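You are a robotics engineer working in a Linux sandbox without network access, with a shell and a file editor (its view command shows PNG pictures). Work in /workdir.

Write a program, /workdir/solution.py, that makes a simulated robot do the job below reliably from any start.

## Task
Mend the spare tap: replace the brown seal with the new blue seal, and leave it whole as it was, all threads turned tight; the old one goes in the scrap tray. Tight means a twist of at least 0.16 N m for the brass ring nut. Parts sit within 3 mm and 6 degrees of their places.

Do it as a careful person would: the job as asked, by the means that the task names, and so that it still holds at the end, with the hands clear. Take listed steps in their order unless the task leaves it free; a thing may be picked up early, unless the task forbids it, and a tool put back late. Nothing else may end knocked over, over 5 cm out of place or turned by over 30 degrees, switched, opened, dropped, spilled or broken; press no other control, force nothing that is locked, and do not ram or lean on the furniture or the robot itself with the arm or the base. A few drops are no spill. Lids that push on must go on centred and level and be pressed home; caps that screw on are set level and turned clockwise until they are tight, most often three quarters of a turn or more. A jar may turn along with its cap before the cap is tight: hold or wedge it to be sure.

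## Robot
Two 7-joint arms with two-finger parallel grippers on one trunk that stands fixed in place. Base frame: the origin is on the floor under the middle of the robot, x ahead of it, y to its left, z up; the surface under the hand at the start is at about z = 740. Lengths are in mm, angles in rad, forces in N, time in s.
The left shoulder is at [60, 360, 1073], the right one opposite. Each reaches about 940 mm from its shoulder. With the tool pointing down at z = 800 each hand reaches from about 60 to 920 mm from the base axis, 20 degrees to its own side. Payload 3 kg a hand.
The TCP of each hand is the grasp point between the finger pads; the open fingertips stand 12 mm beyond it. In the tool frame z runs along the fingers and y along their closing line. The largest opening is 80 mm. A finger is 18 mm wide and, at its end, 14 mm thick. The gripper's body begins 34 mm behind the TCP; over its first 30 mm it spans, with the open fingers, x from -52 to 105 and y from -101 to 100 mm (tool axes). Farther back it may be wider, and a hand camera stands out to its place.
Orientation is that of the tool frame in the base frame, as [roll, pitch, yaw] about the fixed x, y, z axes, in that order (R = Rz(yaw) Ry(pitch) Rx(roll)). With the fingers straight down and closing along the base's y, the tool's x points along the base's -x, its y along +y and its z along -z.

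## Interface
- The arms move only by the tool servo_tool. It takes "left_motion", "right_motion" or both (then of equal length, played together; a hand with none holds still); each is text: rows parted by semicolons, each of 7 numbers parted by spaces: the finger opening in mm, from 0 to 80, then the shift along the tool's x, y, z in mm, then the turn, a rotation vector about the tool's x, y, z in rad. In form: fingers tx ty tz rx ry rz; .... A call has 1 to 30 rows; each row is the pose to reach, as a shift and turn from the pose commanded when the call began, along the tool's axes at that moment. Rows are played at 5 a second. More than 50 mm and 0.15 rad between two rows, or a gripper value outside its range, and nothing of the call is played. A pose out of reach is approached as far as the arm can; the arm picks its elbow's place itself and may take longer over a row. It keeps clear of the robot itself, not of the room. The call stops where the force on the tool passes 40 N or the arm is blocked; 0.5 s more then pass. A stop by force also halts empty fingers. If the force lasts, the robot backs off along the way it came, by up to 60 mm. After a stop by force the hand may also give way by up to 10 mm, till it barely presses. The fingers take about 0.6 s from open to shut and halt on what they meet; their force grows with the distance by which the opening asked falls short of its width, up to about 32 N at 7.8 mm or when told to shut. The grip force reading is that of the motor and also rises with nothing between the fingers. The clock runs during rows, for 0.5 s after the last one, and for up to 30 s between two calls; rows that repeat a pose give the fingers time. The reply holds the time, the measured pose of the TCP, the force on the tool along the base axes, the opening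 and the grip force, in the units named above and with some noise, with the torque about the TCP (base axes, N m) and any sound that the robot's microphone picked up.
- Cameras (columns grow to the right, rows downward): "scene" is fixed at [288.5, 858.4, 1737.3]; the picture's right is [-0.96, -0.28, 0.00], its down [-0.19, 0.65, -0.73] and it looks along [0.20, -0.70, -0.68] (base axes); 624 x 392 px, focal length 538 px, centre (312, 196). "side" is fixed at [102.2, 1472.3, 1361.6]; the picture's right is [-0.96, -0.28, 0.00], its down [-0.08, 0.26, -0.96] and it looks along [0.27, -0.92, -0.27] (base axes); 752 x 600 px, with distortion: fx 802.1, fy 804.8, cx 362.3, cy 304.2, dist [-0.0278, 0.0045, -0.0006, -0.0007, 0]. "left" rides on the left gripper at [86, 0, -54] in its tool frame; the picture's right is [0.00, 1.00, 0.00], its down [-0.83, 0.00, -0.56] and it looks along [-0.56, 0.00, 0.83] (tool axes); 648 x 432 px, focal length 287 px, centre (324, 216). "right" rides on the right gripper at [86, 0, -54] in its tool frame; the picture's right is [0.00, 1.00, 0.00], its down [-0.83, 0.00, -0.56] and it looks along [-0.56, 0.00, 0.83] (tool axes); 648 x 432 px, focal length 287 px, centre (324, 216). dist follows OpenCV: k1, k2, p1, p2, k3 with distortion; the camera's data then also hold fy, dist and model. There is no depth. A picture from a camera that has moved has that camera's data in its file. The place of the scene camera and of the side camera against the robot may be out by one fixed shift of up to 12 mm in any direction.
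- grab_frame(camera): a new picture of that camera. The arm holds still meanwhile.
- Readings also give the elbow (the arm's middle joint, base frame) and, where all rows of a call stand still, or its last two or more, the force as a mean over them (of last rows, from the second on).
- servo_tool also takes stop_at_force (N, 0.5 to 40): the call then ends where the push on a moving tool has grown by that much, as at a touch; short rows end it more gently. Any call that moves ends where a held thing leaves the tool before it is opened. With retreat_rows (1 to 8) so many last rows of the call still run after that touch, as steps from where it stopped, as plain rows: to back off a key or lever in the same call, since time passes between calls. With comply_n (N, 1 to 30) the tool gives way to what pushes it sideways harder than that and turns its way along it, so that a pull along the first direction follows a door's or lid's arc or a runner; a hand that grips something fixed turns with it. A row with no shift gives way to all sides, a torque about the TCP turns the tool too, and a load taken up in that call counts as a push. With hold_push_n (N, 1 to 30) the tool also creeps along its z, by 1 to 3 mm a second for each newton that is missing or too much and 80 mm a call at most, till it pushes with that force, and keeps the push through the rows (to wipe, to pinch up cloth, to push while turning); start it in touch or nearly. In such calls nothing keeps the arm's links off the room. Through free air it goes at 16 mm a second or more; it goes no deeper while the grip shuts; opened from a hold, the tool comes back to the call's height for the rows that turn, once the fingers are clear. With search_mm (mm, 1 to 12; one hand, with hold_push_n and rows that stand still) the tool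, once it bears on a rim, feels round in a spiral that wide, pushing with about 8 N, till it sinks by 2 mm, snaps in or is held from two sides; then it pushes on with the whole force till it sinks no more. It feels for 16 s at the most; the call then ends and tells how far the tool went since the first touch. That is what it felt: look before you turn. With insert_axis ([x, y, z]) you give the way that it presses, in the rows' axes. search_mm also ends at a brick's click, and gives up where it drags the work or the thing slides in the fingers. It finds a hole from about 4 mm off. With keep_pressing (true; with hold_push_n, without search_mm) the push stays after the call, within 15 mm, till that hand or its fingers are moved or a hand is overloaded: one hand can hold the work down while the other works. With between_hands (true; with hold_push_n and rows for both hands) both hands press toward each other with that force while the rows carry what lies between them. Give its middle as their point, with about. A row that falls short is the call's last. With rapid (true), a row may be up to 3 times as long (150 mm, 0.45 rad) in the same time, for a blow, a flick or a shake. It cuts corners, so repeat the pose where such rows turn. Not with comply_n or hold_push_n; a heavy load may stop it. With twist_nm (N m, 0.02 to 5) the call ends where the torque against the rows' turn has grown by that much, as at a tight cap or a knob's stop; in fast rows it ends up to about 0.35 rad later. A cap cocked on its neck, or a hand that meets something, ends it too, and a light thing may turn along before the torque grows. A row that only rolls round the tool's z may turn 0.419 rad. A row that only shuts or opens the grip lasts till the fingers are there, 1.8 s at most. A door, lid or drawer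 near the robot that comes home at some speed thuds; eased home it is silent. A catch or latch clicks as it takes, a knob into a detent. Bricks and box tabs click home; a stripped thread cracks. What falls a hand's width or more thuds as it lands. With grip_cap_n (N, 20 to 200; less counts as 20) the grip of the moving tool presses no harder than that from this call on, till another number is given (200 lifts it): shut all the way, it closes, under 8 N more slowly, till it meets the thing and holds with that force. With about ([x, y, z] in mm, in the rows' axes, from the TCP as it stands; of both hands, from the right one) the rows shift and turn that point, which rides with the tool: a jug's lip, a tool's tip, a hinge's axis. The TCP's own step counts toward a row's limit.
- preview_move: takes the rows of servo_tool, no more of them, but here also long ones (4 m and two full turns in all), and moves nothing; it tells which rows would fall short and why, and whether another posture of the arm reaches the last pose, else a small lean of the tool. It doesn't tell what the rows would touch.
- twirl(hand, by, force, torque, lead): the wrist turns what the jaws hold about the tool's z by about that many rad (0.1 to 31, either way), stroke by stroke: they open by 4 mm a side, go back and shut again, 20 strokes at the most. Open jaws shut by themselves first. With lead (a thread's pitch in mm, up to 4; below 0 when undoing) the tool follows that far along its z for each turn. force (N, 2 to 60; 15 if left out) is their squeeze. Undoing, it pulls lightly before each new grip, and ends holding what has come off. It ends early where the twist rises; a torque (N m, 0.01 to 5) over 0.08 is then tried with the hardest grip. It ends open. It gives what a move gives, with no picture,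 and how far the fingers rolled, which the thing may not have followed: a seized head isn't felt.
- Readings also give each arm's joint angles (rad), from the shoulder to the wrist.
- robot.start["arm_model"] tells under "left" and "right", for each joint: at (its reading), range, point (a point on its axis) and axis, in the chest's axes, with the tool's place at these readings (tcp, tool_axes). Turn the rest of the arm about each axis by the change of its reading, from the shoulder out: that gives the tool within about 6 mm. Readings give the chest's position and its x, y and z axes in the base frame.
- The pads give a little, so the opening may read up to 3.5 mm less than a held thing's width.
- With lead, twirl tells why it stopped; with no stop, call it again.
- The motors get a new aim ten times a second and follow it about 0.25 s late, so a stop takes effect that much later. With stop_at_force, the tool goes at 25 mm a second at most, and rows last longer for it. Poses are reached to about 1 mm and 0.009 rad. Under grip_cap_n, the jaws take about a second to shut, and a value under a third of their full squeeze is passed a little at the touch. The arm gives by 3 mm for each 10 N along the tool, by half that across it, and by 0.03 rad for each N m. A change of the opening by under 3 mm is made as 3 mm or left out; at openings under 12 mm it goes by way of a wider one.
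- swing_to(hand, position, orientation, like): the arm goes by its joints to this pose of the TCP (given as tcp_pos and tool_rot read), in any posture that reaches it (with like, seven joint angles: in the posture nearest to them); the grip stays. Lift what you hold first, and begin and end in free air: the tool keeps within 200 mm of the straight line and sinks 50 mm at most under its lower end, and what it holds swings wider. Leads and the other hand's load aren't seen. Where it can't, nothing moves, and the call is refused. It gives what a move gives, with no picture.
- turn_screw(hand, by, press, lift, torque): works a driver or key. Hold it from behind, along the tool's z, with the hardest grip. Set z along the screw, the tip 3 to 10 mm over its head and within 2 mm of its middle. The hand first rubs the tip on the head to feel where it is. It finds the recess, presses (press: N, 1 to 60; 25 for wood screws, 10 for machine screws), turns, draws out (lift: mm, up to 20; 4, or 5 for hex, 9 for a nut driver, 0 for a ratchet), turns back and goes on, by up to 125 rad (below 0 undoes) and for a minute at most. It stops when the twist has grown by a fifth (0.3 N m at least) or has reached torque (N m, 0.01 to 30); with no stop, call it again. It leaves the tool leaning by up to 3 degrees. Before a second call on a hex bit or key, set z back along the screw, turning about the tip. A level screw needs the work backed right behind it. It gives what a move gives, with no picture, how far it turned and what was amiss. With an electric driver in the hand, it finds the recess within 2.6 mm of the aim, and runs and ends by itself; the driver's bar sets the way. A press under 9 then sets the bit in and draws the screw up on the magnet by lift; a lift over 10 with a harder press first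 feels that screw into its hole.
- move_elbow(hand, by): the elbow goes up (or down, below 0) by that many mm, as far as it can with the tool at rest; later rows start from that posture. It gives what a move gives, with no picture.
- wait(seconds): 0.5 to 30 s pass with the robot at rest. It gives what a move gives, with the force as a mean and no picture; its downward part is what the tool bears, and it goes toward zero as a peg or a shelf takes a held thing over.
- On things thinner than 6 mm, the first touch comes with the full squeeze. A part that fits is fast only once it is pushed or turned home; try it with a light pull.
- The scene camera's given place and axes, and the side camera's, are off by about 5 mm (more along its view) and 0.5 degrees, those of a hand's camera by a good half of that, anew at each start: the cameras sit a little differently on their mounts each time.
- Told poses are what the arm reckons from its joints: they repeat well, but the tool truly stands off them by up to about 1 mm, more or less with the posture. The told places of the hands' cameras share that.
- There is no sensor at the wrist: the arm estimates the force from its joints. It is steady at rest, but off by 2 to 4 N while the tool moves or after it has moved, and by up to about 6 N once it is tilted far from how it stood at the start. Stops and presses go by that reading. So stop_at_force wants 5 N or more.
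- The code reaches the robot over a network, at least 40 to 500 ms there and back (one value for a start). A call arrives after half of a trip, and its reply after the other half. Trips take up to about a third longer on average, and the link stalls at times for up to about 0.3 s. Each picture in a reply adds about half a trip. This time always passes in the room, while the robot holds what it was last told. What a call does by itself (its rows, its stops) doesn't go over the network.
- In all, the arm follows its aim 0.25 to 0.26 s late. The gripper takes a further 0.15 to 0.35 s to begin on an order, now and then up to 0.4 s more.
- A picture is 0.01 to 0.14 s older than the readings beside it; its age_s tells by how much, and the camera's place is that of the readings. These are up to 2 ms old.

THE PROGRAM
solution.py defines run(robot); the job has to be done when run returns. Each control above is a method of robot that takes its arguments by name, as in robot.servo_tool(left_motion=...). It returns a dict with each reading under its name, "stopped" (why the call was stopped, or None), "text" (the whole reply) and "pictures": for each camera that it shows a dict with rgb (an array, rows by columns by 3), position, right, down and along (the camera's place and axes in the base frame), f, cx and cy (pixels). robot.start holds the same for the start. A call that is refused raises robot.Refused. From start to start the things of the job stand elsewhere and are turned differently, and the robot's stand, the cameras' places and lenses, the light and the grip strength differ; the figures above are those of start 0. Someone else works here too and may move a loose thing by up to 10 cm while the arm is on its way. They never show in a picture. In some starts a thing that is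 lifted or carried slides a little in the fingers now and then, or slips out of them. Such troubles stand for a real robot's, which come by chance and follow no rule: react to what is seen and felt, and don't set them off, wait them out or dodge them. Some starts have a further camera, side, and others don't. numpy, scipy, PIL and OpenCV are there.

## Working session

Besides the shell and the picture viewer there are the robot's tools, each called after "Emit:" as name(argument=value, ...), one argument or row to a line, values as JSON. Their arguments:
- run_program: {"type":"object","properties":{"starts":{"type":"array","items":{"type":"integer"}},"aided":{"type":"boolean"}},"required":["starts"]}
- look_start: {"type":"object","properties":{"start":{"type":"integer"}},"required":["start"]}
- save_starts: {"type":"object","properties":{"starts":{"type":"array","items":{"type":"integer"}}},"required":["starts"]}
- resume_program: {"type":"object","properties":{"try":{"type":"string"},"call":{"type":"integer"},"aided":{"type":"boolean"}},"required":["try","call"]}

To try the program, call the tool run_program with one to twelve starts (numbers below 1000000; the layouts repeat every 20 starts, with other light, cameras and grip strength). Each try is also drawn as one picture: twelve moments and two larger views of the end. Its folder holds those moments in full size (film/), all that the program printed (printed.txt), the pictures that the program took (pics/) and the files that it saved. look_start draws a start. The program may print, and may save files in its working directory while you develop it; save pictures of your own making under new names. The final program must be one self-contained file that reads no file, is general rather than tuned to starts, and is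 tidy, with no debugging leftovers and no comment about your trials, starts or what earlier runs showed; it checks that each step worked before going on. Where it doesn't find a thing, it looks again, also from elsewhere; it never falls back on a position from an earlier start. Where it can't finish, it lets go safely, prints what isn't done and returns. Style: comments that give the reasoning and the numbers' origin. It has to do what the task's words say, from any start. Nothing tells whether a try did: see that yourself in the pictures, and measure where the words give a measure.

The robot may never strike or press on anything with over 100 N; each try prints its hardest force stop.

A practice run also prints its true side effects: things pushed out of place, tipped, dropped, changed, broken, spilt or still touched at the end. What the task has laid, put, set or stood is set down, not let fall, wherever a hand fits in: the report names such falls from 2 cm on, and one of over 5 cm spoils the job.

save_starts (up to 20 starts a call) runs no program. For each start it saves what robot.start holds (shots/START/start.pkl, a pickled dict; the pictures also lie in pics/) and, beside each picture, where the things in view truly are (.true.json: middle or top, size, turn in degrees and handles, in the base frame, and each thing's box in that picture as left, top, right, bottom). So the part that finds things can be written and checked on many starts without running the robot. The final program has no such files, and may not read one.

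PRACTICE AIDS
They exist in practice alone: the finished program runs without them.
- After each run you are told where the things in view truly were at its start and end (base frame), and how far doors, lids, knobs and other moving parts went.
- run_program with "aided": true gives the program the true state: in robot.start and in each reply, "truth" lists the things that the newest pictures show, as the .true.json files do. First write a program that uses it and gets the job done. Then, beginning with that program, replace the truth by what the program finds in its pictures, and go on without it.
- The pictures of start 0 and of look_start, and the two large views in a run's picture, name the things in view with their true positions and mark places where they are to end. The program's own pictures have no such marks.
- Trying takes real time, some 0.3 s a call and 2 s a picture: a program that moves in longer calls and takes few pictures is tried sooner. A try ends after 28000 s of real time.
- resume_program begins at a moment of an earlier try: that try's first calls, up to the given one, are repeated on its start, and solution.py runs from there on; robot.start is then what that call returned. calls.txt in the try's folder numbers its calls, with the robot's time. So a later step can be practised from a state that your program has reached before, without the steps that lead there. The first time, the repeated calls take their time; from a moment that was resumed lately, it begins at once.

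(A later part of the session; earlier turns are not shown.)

```bash
cd /workdir; wc -l src/*; cat src/a_head.py src/b_vision.py
```

```text
  175 src/a_head.py
  202 src/b_vision.py
  209 src/c_find.py
  264 src/d_hand.py
  710 src/e_job.py
 1560 total
"""Mend the spare tap: strip it down, swap the brown seal for the blue one, and rebuild it.

From the bottom up the tap is: flange, seal, spout sleeve, slip ring, ring nut, dome and handle.
All of them are threaded on a brass post, which ends in a thin stem. The right hand does the work;
the left one takes the old seal to the tray, which lies on its side. Things are found with the
hand cameras, and each step is checked by sight, touch, grip width or sound before the next.

Lengths are in mm, forces in N and angles in degrees, unless a name says otherwise.
"""
from collections import namedtuple
from functools import partial

import cv2
import numpy as np
from scipy import ndimage
from scipy.optimize import least_squares
from scipy.spatial.transform import Rotation

UP = np.array([0.0, 0.0, 1.0])
FLAT = np.array([1.0, 1.0, 0.0])


def unit(vector):
    return vector / np.linalg.norm(vector)


def level(heading):
    """A level frame whose x points along a heading."""
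    return Rotation.from_euler('z', heading, degrees=True).as_matrix()


def leaning(heading, angle):
    """The same frame with its x dipped by an angle."""
    return Rotation.from_euler('ZY', [heading, angle], degrees=True).as_matrix()


def toward(heading):
    return level(heading)[:, 0]


def heading_of(vector):
    return np.degrees(np.arctan2(vector[1], vector[0]))


def nearest_turn(angle, near, period=360):
    """The angle, give or take whole periods, that lies nearest to another."""
    return near + (angle - near + period / 2) % period - period / 2


def apart(one, other):
    """Distance as seen from above."""
    return np.linalg.norm((one - other) * FLAT, axis=-1)


def at_height(point, z):
    return point * FLAT + z * UP


class Pose(namedtuple('Pose', 'base frame score', defaults=(np.eye(3), 0.0))):
    """The middle of a part's underside, its frame (x along its lever or tube, z along its
    axis), and how well a picture bore that out."""

    @property
    def axis(self):
        return self.frame[:, 2]

    @property
    def heading(self):
        return heading_of(self.frame[:, 0])

    @property
    def lean(self):
        return np.degrees(np.arccos(np.clip(self.axis[2], -1, 1)))

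    def at(self, x, y, z):
        """A point that is given in the part's frame."""
        return self.base + self.frame @ [x, y, z]

    def turned(self, point, turn):
        """Turned about a point by a rotation vector in degrees."""
        matrix = Rotation.from_rotvec(turn, degrees=True).as_matrix()
        return Pose(point + matrix @ (self.base - point), matrix @ self.frame)


class Trouble(Exception):
    """A step did not work; it may be tried again."""


class Slip(Trouble):
    """A part has left the fingers at this pose."""

    def __init__(self, part, pose):
        super().__init__(f'the {part.name} slipped out of the fingers')
        self.part, self.pose = part, pose


# --------------------------------------------------------------------------
# The tap and its bench. These are the parts' own sizes, not their places.
# --------------------------------------------------------------------------

TABLE = 740.0               # given by the task
BLOCK_TOP = TABLE + 35      # the tap's wooden block, 145 along the lever and 100 across
POST_TOP = TABLE + 115      # the post is 40 thick
STEM_TOP = TABLE + 143      # the stem is 8 thick
PEG_PLATE = TABLE + 12      # the spout's parking peg is as thick as the post ...
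PEG_TOP = TABLE + 46        # ... and stands on a plate of 110 by 80
RAILS = TABLE + 12          # the rest that the new seal comes on
TRAY_FLOOR, TRAY_RIM, TRAY_SIZE = TABLE + 4, TABLE + 22, (100, 130)
CLEAR = TABLE + 205         # at this height of the TCP any held part passes over the stem
PITCH = 1.5                 # of the nut's thread, which is three turns long

# circles: radius, height over the underside, and the arc that can be seen (0 faces the camera).
# rods: straight edges (radius 0) or tubes, from one point to another in the part's frame.
# mouths: radius and height of openings that are seen only from the top (1) or the underside (-1).
Shape = namedtuple('Shape', 'circles rods mouths', defaults=((), ()))


def on_side(radius, height, rods=(), mouths=()):
    """The looks of a cylinder that lies on its side: two rims and the flanks between them."""
    rims = [(radius, 0, 0, 75), (radius, height, 0, 75)]
    return Shape(rims, [((0, 0, 0), (0, 0, height), radius), *rods], mouths)


# seat: height of the underside on the finished tap; slack: how far above that it may come to
# rest before it is pushed or turned home; hold: height of the TCP over the underside; width: what
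# the grip reads; face: radius and height of a circle on its top that shows its colour; shape,
# below, beside: its looks upright, upside down and on its side (a ring needs only the first).
Part = namedtuple('Part', 'name seat slack hold width colour face shape below beside',
                  defaults=(None, None))

LEVER = [((30, side, 24.2), (85, side, 33.6), 0) for side in (-8, 8)]
LEVER_EDGE = [((24, 7, 20.5), (56, 7, 26), 2.7), ((58, 7, 26.3), (90, 7, 31.8), 2.7)]
TUBE = [((35, 0, 30.3), (140, 0, 68), 9.5)]

HANDLE = Part(
    'handle', TABLE + 129, 4, 19, 37.5, 'grey', (11, 28),
    Shape([(5.75, 28, 0, 180), (16, 28, 0, 180), (19, 24.75, 30, 180)], LEVER),
    Shape([(19, 0, 0, 180), (4.8, 0, 0, 180)], LEVER), on_side(19, 26, LEVER_EDGE))
DOME = Part(
    'dome', TABLE + 104, 3.5, 16, 56.2, 'grey', (16, 24),
    Shape([(26, 21.5, 0, 180), (7.5, 24.4, 0, 180), (28.5, 0, 0, 60)]),
    Shape([(28.5, 0, 0, 180), (26, 0, 0, 180), (7.5, 21, 60, 180)]),
    on_side(28, 22, mouths=[(7.5, 24.4, 1), (26, 0, -1)]))
NUT = Part(
    'ring nut', TABLE + 104, 7.5, 16, 48.8, 'brown', (17, 17),
    Shape([(24.5, 17.2, 0, 180), (9, 16.6, 0, 180), (24.8, 0, 0, 60)]),
    Shape([(24.8, 0, 0, 180), (20.5, 0, 0, 180), (9, 12, 0, 180)]),
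    on_side(24.8, 17, mouths=[(9, 17, 1), (20.5, 0, -1)]))
SPOUT = Part(
    'spout', TABLE + 59, 2.5, 40, 18.7, 'grey', (23.5, 37),
    Shape([(25.5, 35.5, 0, 180), (21.7, 36, 0, 180), (20.7, 35, 0, 180)], TUBE),
    Shape([(25.5, 0, 0, 180), (21, 0, 0, 180)], TUBE), on_side(25.5, 37, TUBE * 2))
SLIP_RING = Part('slip ring', TABLE + 96, 6, 14, 49.5, 'grey', (23, 8), Shape(
    [(25, 8, 0, 180), (21, 8, 0, 180), (25.5, 0.5, 0, 60), (21, 0.5, 130, 180)]))
OLD_SEAL = Part('brown seal', TABLE + 51, 2, 14, 49.5, 'brown', (23.3, 8), Shape(
    [(25.3, 6.5, 90, 180), (21.3, 7, 0, 90), (25.3, 1.5, 0, 90), (21.3, 1.5, 90, 180)]))
NEW_SEAL = OLD_SEAL._replace(name='blue seal', colour='blue')
SEALS = (OLD_SEAL, NEW_SEAL)
SQUASHED = 22.7             # what the grip reads on a seal with nothing inside it
GENTLE = 43                 # an opening that holds a seal and leaves it nearly round
SLEEVE = 50.5               # and on the spout's sleeve
TUBE_GRIP = 62              # the spout is held this far out, where its tube clears the block

ASKEW, TOPPLED = 12, 35     # leans beyond which a part is not lying flat, or not standing at all

PLATE = [(-35, -39.5, 12), (75, -39.5, 12), (75, 39.5, 12), (-35, 39.5, 12)]
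PEG = Shape([(17.1, 46, 0, 180)], [(PLATE[k - 1], PLATE[k], 0) for k in range(4)])

# What the hand camera sees down the held sleeve: the far side of its lower rim, which shows its
# tilt (counted twice, being short), and the top of the peg or the post, measured from the table.
HELD_SPOUT = SPOUT.shape._replace(circles=SPOUT.shape.circles + [(20.7, 1, 120, 180)] * 2)
PEG_END = Shape([(17.1, 46, 60, 180)])
POST_END = Shape([(14, 116, 60, 180), (19.5, 115.5, 90, 180)])


# --------------------------------------------------------------------------
# Vision: every part is round, so it is found by fitting its circular edges.
# --------------------------------------------------------------------------

FINE, COARSE = 0.8, 1.6     # blur in px for measuring an edge and for finding it
EDGE_FLOOR = 0.3            # gradients below this are wood grain or noise
GRID_LIMIT = 30000          # poses per search, about half a second
SEEN = 0.4                  # a part in plain view scores 0.5 to 0.9, bare wood under 0.3
GLIMPSED = 0.3              # enough for a closer look, or with a colour that nothing else has
PLAIN = 0.55                # no other posture will beat a fit as good as this


class View:
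    """One picture of a hand camera, with the camera's corrected pose."""

    def __init__(self, picture, shift, mount):
        self.rgb = np.asarray(picture['rgb'], np.float32)
        self.focal = float(picture['f'])
        self.centre = np.array([picture['cx'], picture['cy']]) - 0.5
        self.told_eye = np.array(picture['position'], float)
        self.told_frame = np.array([picture[k] for k in ('right', 'down', 'along')], float)
        self.fields = {}
        self.place(shift, mount)

    def place(self, shift, mount):
        """shift: told camera place against the TCP readings (base axes);
        mount: how the camera sits off its mount (3 mm values, 3 rad values)."""
        self.eye = self.told_eye - shift + mount[:3] @ self.told_frame
        self.frame = Rotation.from_rotvec(mount[3:]).as_matrix().T @ self.told_frame

    def project(self, points):
        local = (np.asarray(points, float) - self.eye) @ self.frame.T
        return self.centre + self.focal * local[..., :2] / np.maximum(local[..., 2:], 1.0)

    def on_level(self, pixels, z):
        """Where the rays of these pixels meet the height z."""
        flat = (np.asarray(pixels, float) - self.centre) / self.focal
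        rays = flat @ self.frame[:2] + self.frame[2]
        return self.eye + rays * (z - self.eye[2]) / np.minimum(rays[..., 2:], -1e-3)

    def shows(self, points):
        pixels = self.project(points)
        return np.all((pixels > 1) & (pixels < np.array(self.rgb.shape[1::-1]) - 2), axis=-1)

    def edges(self, blur):
        """Colour gradient as (cos 2a, sin 2a, 1) * strength, so that its sign does not matter."""
        if blur not in self.fields:
            soft = cv2.GaussianBlur(np.sqrt(self.rgb + 8), (0, 0), blur)
            gx, gy = cv2.Sobel(soft, -1, 1, 0) / 8, cv2.Sobel(soft, -1, 0, 1) / 8
            xx, yy, xy = (gx * gx).mean(2), (gy * gy).mean(2), (gx * gy).mean(2)
            self.fields[blur] = np.dstack([xx - yy, 2 * xy, xx + yy])
        return self.fields[blur]

    def crossing(self, points, tangents):
        """Pixels of points on an edge, and the edge's normals in the picture."""
        pixels = self.project(points)
        along = self.project(points + 0.1 * tangents) - pixels
        along /= np.linalg.norm(along, axis=-1, keepdims=True) + 1e-9
        return pixels, along[..., ::-1] * [1, -1]

    def support(self, points, tangents, blur=FINE, floor=EDGE_FLOOR):
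        """Per point: 1 on a clear edge of the right direction, 0 on a blank, -1 on one across."""
        pixels, normals = self.crossing(points, tangents)
        field = sample(self.edges(blur), pixels)
        return across(field, normals) / (field[..., 2] + floor ** 2)

    def nearest_edge(self, pixels, normals, reach):
        """Per point: the distance in pixels to the best edge along its normal, and its merit."""
        steps = np.arange(-reach - 0.5, reach + 0.6, 0.5)
        field = sample(self.edges(FINE), pixels[:, None] + steps[:, None] * normals[:, None])
        power = np.sqrt(np.maximum(across(field, normals[:, None]), 0))
        before, here, after = power[:, :-2], power[:, 1:-1], power[:, 2:]
        merit = ((here >= before) & (here > after)) * here / (here + EDGE_FLOOR)
        merit /= 1 + (steps[1:-1] / reach) ** 2
        vertex = 0.25 * (before - after) / np.minimum(before - 2 * here + after, -1e-6)
        best = np.arange(len(merit)), merit.argmax(1)
        return np.c_[steps[1:-1][best[1]] + np.clip(vertex[best], -0.25, 0.25), merit[best]]

    def colour(self, points):
        return np.median(sample(self.rgb, self.project(points[self.shows(points)])), axis=0)


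def sample(image, pixels):
    """Bilinear look-up for any array of pixels (remap wants them as a small 2-D grid)."""
    flat = pixels.reshape(-1, 2).astype(np.float32)
    grid = np.vstack([flat, np.zeros((1024 - len(flat) % 1024, 2), np.float32)])
    values = cv2.remap(image, grid.reshape(-1, 1024, 2), None, cv2.INTER_LINEAR)
    return values.reshape(-1, image.shape[2])[:len(flat)].reshape(*pixels.shape[:-1], -1)


def across(field, normals):
    nx, ny = normals[..., 0], normals[..., 1]
    return field[..., 0] * (nx * nx - ny * ny) + field[..., 1] * 2 * nx * ny


def outline(shape, pose, eye):
    """Points (from the pose's base) and tangents of the edges that an eye there sees, and
    whether each point follows a spin about the axis: circles look the same at any spin."""
    axis, eye = pose.axis, eye - pose.base
    near = unit(np.cross(axis, np.cross(eye, axis)) + 1e-6 * pose.frame[:, 0])
    side = np.cross(axis, near)
    points, tangents, spins = [], [], []
    mouths = [(radius, height, 0, 180) for radius, height, end in shape.mouths
              if end * unit(eye - height * axis) @ axis > 0.2]
    for radius, height, first, last in shape.circles + mouths:
        count = max(3, round((last - first) / 180 * (8 + 0.8 * radius)))
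        half = np.radians(first + (last - first) * (np.arange(count) + 0.5) / count)
        angle = np.r_[half, -half][:, None]
        points.append(radius * (np.cos(angle) * near + np.sin(angle) * side) + height * axis)
        tangents.append(np.cos(angle) * side - np.sin(angle) * near)
        spins.append(np.zeros(2 * count))
    # All parts are symmetric in y; on one that lies on its side, y is counted upward.
    frame = pose.frame * [1, np.copysign(1, pose.frame[2, 1]), 1]
    for start, end, radius in shape.rods:
        start, end = frame @ start, frame @ end
        flank = radius * unit(np.cross(end - start, eye - start))
        for offset in (flank, -flank) if radius else (0,):
            points.append(np.linspace(start, end, 14) + offset)
            tangents.append(np.tile(unit(end - start), (14, 1)))
            spins.append(np.ones(14))
    return np.vstack(points), np.vstack(tangents), np.concatenate(spins)


def fit(views, shape, guess, spread, along=np.eye(3), about=None, accept=None):
    """Fit a shape to one or more views; None if no pose passes accept.

    spread holds six half-ranges: shifts along the columns of `along` (mm), tilts about the
    first two columns of `about` (the same, unless given) and a spin about the shape's own axis
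    (degrees). A grid over them finds the likely poses, the best few are drawn onto the edges by
    least squares, and the one with most support is returned.
    """
    spread, about = np.array(spread, float), along if about is None else about
    models = [(view, *outline(shape, guess, view.eye)) for view in views]
    pivot = guess.axis * np.mean([circle[1] for circle in shape.circles] or 0)

    def tilts(states):
        return Rotation.from_rotvec(np.radians(states[:, 3:5]) @ about[:, :2].T).as_matrix()

    def turned(states, vectors, spins):
        angle = np.radians(states[:, 5, None, None]) * spins[:, None]
        if spread[5]:
            round_axis = np.cross(guess.axis, vectors)
            vectors = (vectors + np.sin(angle) * round_axis
                       + (1 - np.cos(angle)) * np.cross(guess.axis, round_axis))
        return vectors @ tilts(states).transpose(0, 2, 1)

    def moved(states, points, spins):
        shifts = guess.base + pivot + states[:, :3] @ along.T
        return turned(states, points - pivot, spins) + shifts[:, None]

    def support(states, blur, floor, every=1):
        total = 0
        for view, *model in models:
            points, tangents, spins = (values[::every] for values in model)
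            where = moved(states, points, spins)
            marks = view.support(where, turned(states, tangents, spins), blur, floor)
            total += marks.sum(1) / np.maximum(view.shows(where).sum(1), 0.7 * len(points))
        return total / len(models)

    def slopes(view, points, tangents, spins, state):
        """Pixels and normals of the outline, and how fast it moves across with each value."""
        pixels, normals = view.crossing(moved(state[None], points, spins)[0],
                                        turned(state[None], tangents, spins)[0])
        motion = view.project(moved(state + 0.1 * np.eye(6), points, spins)) - pixels
        return pixels, normals, 10 * (motion * normals).sum(-1).T

    def refine(state):
        stiffness = np.diag(1 / np.maximum(spread, 1e-3) ** 2)
        for reach in (3, 2, 1.5, 1.5):
            rows = []
            for model in models:
                pixels, normals, slope = slopes(*model, state)
                rows.append(np.c_[slope, model[0].nearest_edge(pixels, normals, reach)])
            rows = np.vstack(rows)
            slope, miss, merit, step = rows[:, :6], rows[:, 6], rows[:, 7], np.zeros(6)
            for _ in range(4):
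                weight = 0.3 * merit / (1 + ((miss - slope @ step) / 0.8) ** 2)
                step = np.linalg.solve(slope.T @ (slope * weight[:, None]) + stiffness,
                                       slope.T @ (weight * miss) - stiffness @ state)
            state = state + step
        return state

    def pose_of(state, score):
        spin = Rotation.from_rotvec(np.radians(state[5]) * guess.axis).as_matrix()
        return Pose(moved(state[None], np.zeros((1, 3)), np.zeros(1))[0, 0],
                    tilts(state[None])[0] @ spin @ guess.frame, score)

    # Grid steps move the outline by about 2 px, the width of a blurred edge.
    speeds = [np.sqrt((slopes(*model, np.zeros(6))[2] ** 2).mean(0)) for model in models]
    steps = spread * np.max(speeds, axis=0) / 2.0
    while np.prod(2 * np.round(steps) + 1) > GRID_LIMIT:
        steps *= 0.93
    ticks = [np.linspace(-half, half, 2 * count + 1) if count else [0.0]
             for half, count in zip(spread, np.round(steps).astype(int))]
    grid = np.stack(np.meshgrid(*ticks, indexing='ij'), -1)
    states = grid.reshape(-1, 6)
    scores = np.concatenate([support(states[k:k + 4000], COARSE, EDGE_FLOOR / 2, 2)
                             for k in range(0, len(states), 4000)]).reshape(grid.shape[:-1])
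    peaks = np.flatnonzero(scores == ndimage.maximum_filter(scores, 3))
    states = np.array([refine(states[k]) for k in peaks[np.argsort(-scores.flat[peaks])[:10]]])
    poses = map(pose_of, states, support(states, FINE, EDGE_FLOOR))
    return max(filter(accept, poses), key=lambda pose: pose.score, default=None)
```

```bash
cd /workdir; cat src/c_find.py
```

```text
def confirm(view, shape, belief, spread, along=np.eye(3), trust=1.5):
    """The believed pose, unless the picture clearly speaks for another one within spread.

    Dead reckoning from the last grip is finer than a fit (about 1 mm and 2 degrees), so it is
    kept while the fit stays within trust (mm, and twice as many degrees) of it.
    """
    near = fit([view], shape, belief, np.minimum(spread, 1), along)
    wide = fit([view], shape, belief, spread, along)
    seen = wide if wide.score > near.score + 0.06 else near
    turn = np.degrees(Rotation.from_matrix(seen.frame @ belief.frame.T).magnitude())
    if seen.score < SEEN or max(np.linalg.norm(seen.base - belief.base), turn / 2) < trust:
        return belief._replace(score=seen.score)
    return seen


def best(poses, least=SEEN):
    return max((pose for pose in poses if pose and pose.score > least),
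               key=lambda pose: pose.score, default=None)


def with_heading(views, part, pose, spread=180):
    """The pose, spun so that the part's lever or tube lies on the edges in the views."""
    spun = fit(views, Shape([], part.shape.rods), pose, (0, 0, 0, 0, 0, spread))
    return pose._replace(frame=spun.frame)


def circle(radius, count=36):
    angles = np.arange(count) * 2 * np.pi / count
    return radius * np.c_[np.cos(angles), np.sin(angles), np.zeros(count)]


def has_colour(view, part, pose):
    """Blue over red is about 0.3 on brass, wood and the old seal, 0.9 on chrome and white
    plastic and over 5 on the new seal; the limits leave room for a camera's colour cast."""
    face = pose.base + (circle(part.face[0]) + part.face[1] * UP) @ pose.frame.T
    if view.shows(face).mean() < 0.6:
        return False
    red, _, blue = view.colour(face)
    low, high = {'brown': (0, 0.62), 'grey': (0.55, 1.6), 'blue': (2, np.inf)}[part.colour]
    return low <= blue / (red + 1) < high


def tints(view):
    """Masks of the red and the blue pixels; the green terms keep orange wood out of the red."""
    red, green, blue = np.moveaxis(cv2.GaussianBlur(view.rgb, (0, 0), 0.7), 2, 0)
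    total = red + green + blue + 30
    return ((red - 1.5 * green - np.maximum(green - blue, 0)) / total > 0.07,
            (blue - red) / total > 0.14)


def blobs(mask, least):
    """The pixels (column, row) of each patch of a mask with at least so many."""
    count, labels, stats, _ = cv2.connectedComponentsWithStats(mask.astype(np.uint8))
    return [np.argwhere(labels == k)[:, ::-1] for k in range(1, count) if stats[k, 4] >= least]


def find_handle(view, z):
    """The handle with its underside at height z, by the half red, half blue dot on its top."""
    top = z + HANDLE.face[1]
    reds, blues = ([(view.on_level(blob.mean(0), top), len(blob)) for blob in blobs(mask, 6)]
                   for mask in tints(view))
    # The halves' middles lie 5 apart, and the lever points square to the line between them.
    guesses = [Pose(at_height((red + blue) / 2, z), level(heading_of(red - blue) - 90))
               for red, red_area in reds for blue, blue_area in blues
               if 2.5 < apart(red, blue) < 9 and 0.25 < red_area / blue_area < 4]
    # The distance is left free while fitting, as an uncalibrated camera may be 8 off along its view.
    rays = [Rotation.align_vectors([guess.base + HANDLE.face[1] * UP - view.eye], [UP])[0]
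            for guess in guesses]
    pose = best(fit([view], Shape(HANDLE.shape.circles), guess, (2, 2, 8, 0, 0, 0), ray.as_matrix())
                for guess, ray in zip(guesses, rays))
    return pose and pose._replace(
        base=at_height(view.on_level(view.project(pose.base + HANDLE.face[1] * UP), top), z))


def postures(part):
    """The ways in which a part may have come to lie, in groups, the likeliest first: the shape
    that it then shows, its frame, and the three turns that a fit has to allow for."""
    def all_round(shape, roll, pitch, turns):
        return [(shape, frame, turns) for frame in Rotation.from_euler(
            'ZYX', [(heading, pitch, roll) for heading in range(0, 360, 30)], True).as_matrix()]

    ends = [(Shape(shape.circles), roll) for shape, roll in ((part.shape, 0), (part.below, 180))
            if shape]
    if part is SPOUT:
        # It stands on the rim of its sleeve and on its nozzle.
        yield all_round(part.shape, 0, 17, (5, 3, 15))
    else:
        yield [all_round(shape, roll, 0, (5, 5, 0))[0] for shape, roll in ends]
    if part.beside:
        # On its side, a lever or tube dips by about 6 degrees to touch the table.
        sides = [(90, 6), (-90, 6)] if part.shape.rods else [(90, 0)]
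        yield [each for side in sides for each in all_round(part.beside, *side, (3, 15, 3))]
    # Propped on something, it may lean by any angle.
    yield [each for shape, roll in ends for lean in (25, 55)
           for each in all_round(shape, roll + lean, 0, (15, 15, 0))]


def looks(part, pose):
    """The shape that a part shows from above in this pose."""
    if part.beside and pose.lean > 70:
        return part.beside if pose.lean < 110 else part.below
    return part.shape


def find_lying(views, part, middle, spread, along=np.eye(3), allowed=None):
    """The best fit of a part in any posture, with its middle within spread of a point."""
    def accept(pose):
        coloured = pose.lean > 70 or any(has_colour(view, part, pose) for view in views)
        return coloured and (not allowed or allowed(pose))

    found = Pose(middle)
    for group in postures(part):
        for shape, frame, turns in group:
            guess = Pose(middle - part.face[1] / 2 * frame[:, 2], frame)
            pose = fit(views, shape, guess, (*spread, *turns), along, frame, accept)
            if pose and pose.score > found.score - 0.15:
                if part.shape.rods and not shape.rods:
                    pose = with_heading(views, part, pose)
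                pose = fit(views, looks(part, pose), pose, (2, 2, 2, 3, 3, 3), accept=accept)
                found = pose if pose and pose.score > found.score else found
        if found.score > PLAIN:
            break
    return found


def sight_box(view, point, reach):
    """The middle, spread and axes of a search round a line of sight. One view does not tell
    whether a thing lies on the table or on the block, so the search spans both heights."""
    middle = view.on_level(view.project(point), TABLE + 28)
    ray = view.eye - middle
    return middle, (reach, reach, 24), np.c_[np.eye(3)[:, :2], ray / ray[2]]


def find_from_afar(view, part, place, allowed):
    """The likeliest pose of a part round a place; the new seal gives itself away by its colour."""
    if part is NEW_SEAL:
        boxes = [sight_box(view, view.on_level(blob.mean(0), RAILS), 14)
                 for blob in blobs(tints(view)[1], 60)]
    else:
        boxes = [sight_box(view, at_height(place, TABLE + 28), 110)]
    return best((find_lying([view], part, *box, allowed) for box in boxes), GLIMPSED)


def settled(pose):
    """A pose that is nearly flat on one of the level faces of the bench, made exact."""
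    floor = min((TABLE, TRAY_FLOOR, RAILS, BLOCK_TOP), key=lambda z: abs(z - pose.base[2]))
    if pose.lean > ASKEW / 2 or abs(floor - pose.base[2]) > 4:
        return pose
    return Pose(at_height(pose.base, floor), level(pose.heading), pose.score)


def find_on_post(views, part, foot, top):
    """A part on an upright post, anywhere from its foot to its top, or hanging askew on its rim."""
    def accept(pose):
        return pose.base[2] > foot[2] - 3 and all(has_colour(view, part, pose) for view in views)

    span = (top - foot[2]) / 2
    upright = fit(views, Shape(part.shape.circles), Pose(foot + span * UP), (1, 1, span, 4, 4, 0),
                  accept=accept)
    if upright and part.shape.rods:
        upright = with_heading(views, part, upright)
    if upright and upright.score > PLAIN:
        return upright
    rim = at_height(foot, min(top, max(POST_TOP, foot[2])) + part.face[1] / 2)
    return best([upright, find_lying(views, part, rim, (12, 12, 12), allowed=accept)],
                GLIMPSED if part is NEW_SEAL else SEEN)


def find_tray(view):
    """The middle of the red patch that has the tray's size, or None."""
    for blob in sorted(blobs(tints(view)[0], 800), key=len, reverse=True):
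        rim = view.on_level(blob, TRAY_RIM)[:, :2].astype(np.float32)
        middle, sides, _ = cv2.minAreaRect(rim)
        if np.allclose(sorted(sides), TRAY_SIZE, atol=16):
            return np.array([*middle, TRAY_FLOOR])
    return None


def clutter(view, spot):
    """The share of the table round a spot that shows edges stronger than wood grain."""
    points = spot + np.vstack([circle(radius, 2 * radius) for radius in range(5, 56, 5)])
    strength = sample(view.edges(COARSE), view.project(points))[:, 2]
    return np.mean((strength > EDGE_FLOOR ** 2) | ~view.shows(points))


def calibrate(views, shift, guess):
    """The tap's axis and the camera's mount error, from views of the handle from several sides.

    A mount error turns with the hand and the handle does not, which tells the two apart.
    """
    dot = HANDLE.face[1] * UP
    sightings = [(view, find_handle(view, HANDLE.seat)) for view in views]
    sightings = [(view, view.project(pose.base + dot)) for view, pose in sightings
                 if pose and apart(pose.base, guess) < 25]
    if len(sightings) < len(views) - 2:
        raise Trouble('the handle cannot be made out from all sides')

    def misses(values):
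        for view, _ in sightings:
            view.place(shift, values[2:])
        point = np.array([*values[:2], HANDLE.seat]) + dot
        pixels = [(view.project(point) - pixel) / 0.7 for view, pixel in sightings]
        # The task puts the mount error at about 3 mm (more along the view) and a quarter degree.
        return np.r_[np.concatenate(pixels), values[2:] / [2.5, 2.5, 5, 0.004, 0.004, 0.004]]

    values = least_squares(misses, np.r_[guess[:2], np.zeros(6)], x_scale=[1] * 5 + [0.003] * 3).x
    return np.array([*values[:2], 0.0]), values[2:]
```

```bash
cd /workdir; cat src/d_hand.py
```

```text
# --------------------------------------------------------------------------
# Motion: absolute moves on top of servo_tool's relative rows.
# --------------------------------------------------------------------------

FINGERS_DOWN = np.diag([-1.0, 1.0, -1.0])
CAMERA = np.array([86.2, 0.0, -54.0])           # in the tool frame, from the task
CAMERA_LOOKS = np.array([-0.562, 0.0, 0.827])
AT_TCP = np.zeros(3)
MID_YAW = 72                                    # the right wrist turns from about -110 to 255
LOST_TOUCH = 'left the tool'                    # in the reason why a call stopped
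REACH = 780                                     # from above the shoulder, with the fingers down
EASY_YAWS = -95, 150                            # from the arm's heading; beyond, the elbow swings out


def attitude(yaw, roll, tilt):
    """Tool axes. The fingers close along the heading yaw + 90 and the camera stands toward
    yaw + 180; a positive tilt raises the camera and points the fingers that way."""
    return Rotation.from_euler('ZXY', [yaw, roll, tilt], degrees=True).as_matrix() @ FINGERS_DOWN


class Hand:
    """One arm. aim and angles (yaw, roll, tilt) track the pose that it was last told."""

    def __init__(self, robot, side):
        self.robot, self.side, self.reply = robot, side, robot.start
        self.shoulder = np.array([60.0, 360.0 if side == 'left' else -360.0, 0.0])
        self.opening = min(self.gap, 80.0)
        self.load = None                # (part, its pose in the tool frame)
        self.widths = ()                # what the grip may read while the part is in it
        self.snaps = 0
        self.shifts, self.mount = [], np.zeros(6)
        self.angles = np.zeros(3)
        self.adopt()

    def reading(self, name):
        return np.array(self.reply[f'{self.side}_{name}'], float)

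    @property
    def at(self):
        return self.reading('tcp_pos')

    @property
    def axes(self):
        return Rotation.from_euler('xyz', self.reading('tool_rot')).as_matrix()

    @property
    def gap(self):
        return float(self.reading('finger_gap'))

    @property
    def shift(self):
        return np.median(self.shifts, axis=0)

    @property
    def held(self):
        """Where the part in the fingers is now."""
        pose = self.load[1]
        return Pose(self.at + self.axes @ pose.base, self.axes @ pose.frame, pose.score)

    def azimuth(self, point):
        return heading_of(point - self.shoulder)

    def easy_yaws(self, point, yaws):
        """Those of these yaws that the wrist takes at a point without the elbow's help."""
        low, high = self.azimuth(point) + np.array(EASY_YAWS)
        yaws = [nearest_turn(yaw, (low + high) / 2) for yaw in yaws]
        return [yaw for yaw in yaws if low <= yaw <= high]

    def within(self, point, reach):
        """The point, drawn in toward the shoulder as far as needed."""
        way = (point - self.shoulder) * FLAT
        return point - way * max(0, 1 - reach / np.linalg.norm(way))

    def hold(self, part, pose):
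        """Note a part's pose in the fingers; they centre it along their closing line."""
        base = self.axes.T @ (pose.base - self.at)
        if part is not SPOUT:
            base[1] = 0
        self.load = part, Pose(base, self.axes.T @ pose.frame, pose.score)
        self.widths = (part.width, SQUASHED) if part in SEALS else (self.gap,)

    def centred(self, point):
        """A point, shifted level onto the middle between the fingers."""
        closing = self.axes[:, 1] * FLAT
        return point + closing * ((self.at - point) @ closing)

    def measured_angles(self):
        """The yaw is counted on past half a turn, so that the wrist never winds up."""
        angles = Rotation.from_matrix(self.axes @ FINGERS_DOWN).as_euler('ZXY', degrees=True)
        angles[0] = nearest_turn(angles[0], self.angles[0])
        return angles

    def adopt(self):
        """After a stop, or a call that moves by itself, the arm is told to stay where it is."""
        self.aim, self.angles = self.at, self.measured_angles()

    def call(self, tool, **arguments):
        """Call the robot, listen, and notice a lost load; tells why it stopped, or ''."""
        try:
            self.reply = getattr(self.robot, tool)(**arguments)
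        except self.robot.Refused as refusal:
            raise Trouble(f'the robot refused a move ({refusal})') from refusal
        self.snaps += any('snap' in line for line in self.reply['text'].splitlines()
                          if line.startswith('heard'))
        stopped = self.reply['stopped'] or ''
        if self.load and (LOST_TOUCH in stopped or self.gap < 10):
            # A seal also loses touch for a moment as it squashes. Shutting anew tells which it was.
            self.adopt()
            load, self.load = self.load, None
            self.fingers(0)
            self.load = load
            if not any(abs(self.gap - width) < 3 for width in self.widths):
                slip, self.load = Slip(load[0], self.held), None
                raise slip
        return stopped

    def play(self, rows, **options):
        text = '; '.join(' '.join(f'{value:.4f}' for value in (self.opening, *row)) for row in rows)
        return self.call('servo_tool', **{f'{self.side}_motion': text}, **options)

    def go(self, target=None, yaw=None, roll=None, tilt=None, point=AT_TCP, step=35, turn=7.5,
           rest=0, **options):
        """Take a point of the tool straight to a target; False if the move was stopped.

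        step and turn are per row, within the limits of 50 mm and 0.15 rad. A call has at most
        22 rows of motion, which keeps its rotation vectors under half a turn.
        """
        def aimed():
            return self.aim + attitude(*self.angles) @ point

        target = aimed() if target is None else target
        goal = np.array([old if new is None else new
                         for old, new in zip(self.angles, (yaw, roll, tilt))])
        while True:
            axes, way, swing = attitude(*self.angles), target - aimed(), goal - self.angles
            count = int(np.ceil(max(np.linalg.norm(way) / step, np.linalg.norm(swing) / turn, 1)))
            shares = np.arange(1, min(count, 22) + 1) / count
            angles = [self.angles + swing * share for share in shares]
            places = [aimed() + way * share - attitude(*each) @ point
                      for share, each in zip(shares, angles)]
            rows = [[*axes.T @ (place - self.aim),
                     *Rotation.from_matrix(axes.T @ attitude(*each)).as_rotvec()]
                    for place, each in zip(places, angles)]
            stopped = self.play(rows + rows[-1:] * rest, **options)
            if LOST_TOUCH in stopped:
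                continue
            if stopped:
                if 'stop_at_force' in options and np.linalg.norm(swing) < 1 < np.linalg.norm(way):
                    self.aim = self.aim + unit(way) * ((self.at - self.aim) @ unit(way))
                else:
                    self.adopt()
                return False
            self.aim, self.angles = places[-1], angles[-1]
            if count <= 22:
                return True

    def travel(self, target=None, yaw=None, roll=None, tilt=None, **options):
        """A move through free air, which has to arrive."""
        if not self.go(target, yaw, roll, tilt, **options):
            raise Trouble(f'the {self.side} hand met something on its way')
        miss, askew = self.at - self.aim, self.measured_angles() - self.angles
        if np.linalg.norm(miss) > 8 or np.abs(askew).max() > 4:
            self.adopt()
            raise Trouble(f'the {self.side} hand cannot reach its goal')
        # The arm scatters by about 0.7 mm and 0.3 degrees; the rest is drift in the tracking.
        self.aim = self.aim + miss * max(0, 1 - 0.7 / (np.linalg.norm(miss) + 1e-6))
        self.angles = self.angles + askew - np.clip(askew, -0.3, 0.3)

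    def rise(self, z):
        if self.aim[2] < z:
            self.go(at_height(self.aim, z), step=20)

    def feel(self, z, enough=None, force=6, step=3):
        """Go up or down toward z until a touch, and tell the height reached.

        The force estimate jumps by a few N in motion, so a touch short of `enough` only
        counts once it has been felt twice in the same place.
        """
        enough, way = z if enough is None else enough, np.sign(z - self.aim[2])
        for _ in range(6):
            before = self.at[2]
            if (self.go(at_height(self.aim, z), step=step, stop_at_force=force)
                    or way * (self.at[2] - enough) >= 0 or abs(self.at[2] - before) < 1.5):
                break
        return self.at[2]

    def search(self, push):
        """Let the arm feel round for the hole that the held part has just missed."""
        self.play([np.zeros(6)] * 5, hold_push_n=push, search_mm=4)
        self.adopt()

    def fingers(self, opening):
        """Open (letting go) or shut the fingers, and tell the gap."""
        self.opening = opening
        if opening:
            self.load = None
        self.go(rest=2)
        return self.gap

    def view(self):
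        """A picture. The told camera place and the TCP readings differ by a fixed shift."""
        picture = self.robot.grab_frame(camera=self.side)['pictures'][self.side]
        self.shifts.append(np.array(picture['position']) - self.at - self.axes @ CAMERA)
        return View(picture, self.shift, self.mount)

    def look_at(self, target, distance, yaw, tilt=0):
        self.travel(target, yaw, 0, tilt, point=CAMERA + distance * CAMERA_LOOKS, turn=6, step=25)
        return self.view()

    def look_down(self, place, yaw):
        """A wide view from 250 over the table, as near to a place as is easy to reach."""
        self.rise(CLEAR)
        self.travel(at_height(self.within(place, REACH - 80), TABLE + 250), yaw, 0, 22)
        return self.view()

    def look_round(self, target, turn=0):
        """Two slanting views from either side of the arm, with the fingers above the stem."""
        self.rise(CLEAR)
        height, views = max(target[2] + 150, STEM_TOP + 95) - target[2], []
        for side in (turn - 55, turn + 55):
            eye = target + height * (UP - 0.6 * toward(self.azimuth(target) + side))
            eye = self.within(eye, REACH - 80)
            slant = np.degrees(np.arcsin(-CAMERA_LOOKS[0]) - np.arctan2(apart(eye, target), height))
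            self.travel(eye, heading_of(target - eye), 0, slant, point=CAMERA, turn=6, step=25)
            views.append(self.view())
        return views

    def check_load(self):
        """See whether the held part has slid: a few mm, or a few degrees about the pads."""
        part = self.load[0]
        if self.gap < part.width - 5:           # a squashed seal is no circle
            return
        view, belief, along = self.view(), self.held, level(self.angles[0])
        if part is SPOUT:
            # It turns in the pads at a light touch, but it fills the picture.
            seen = fit([view], HELD_SPOUT, belief, (4, 1.5, 6, 2, 8, 0), along)
            if seen.score < SEEN:
                seen = best(fit([view], HELD_SPOUT, belief.turned(self.at, angle * along[:, 1]),
                                (4, 1.5, 6, 2, 8, 0), along) for angle in (-8, 8, 16, 24, 32))
            self.hold(part, seen or belief)
        else:
            spread = (4, 1.5, 6, 2, 8, 8 if part.shape.rods else 0)
            self.hold(part, confirm(view, part.shape, belief, spread, along))

    def carry(self, target, heading=None, **options):
        """Take the held part's underside to a target, upright."""
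        self.travel(target, *self.righting(heading), point=self.load[1].base, **options)

    def lower(self, z, enough=None, force=6):
        """Feel the held part's underside down toward z, and tell the height that it reached."""
        depth = self.at[2] - self.held.base[2]
        return self.feel(z + depth, (z if enough is None else enough) + depth, force) - depth

    def righting(self, heading=None):
        """The yaw, roll and tilt that set the held part upright, and toward a heading if given."""
        pose = self.load[1]
        x, y, z = FINGERS_DOWN @ pose.axis
        roll, tilt = np.degrees([np.arctan2(y, np.hypot(x, z)), np.arctan2(-x, z)])
        if heading is None:
            return self.angles[0], roll, tilt
        yaw = heading - heading_of(attitude(0, roll, tilt) @ pose.frame[:, 0])
        return nearest_turn(yaw, MID_YAW), roll, tilt
```

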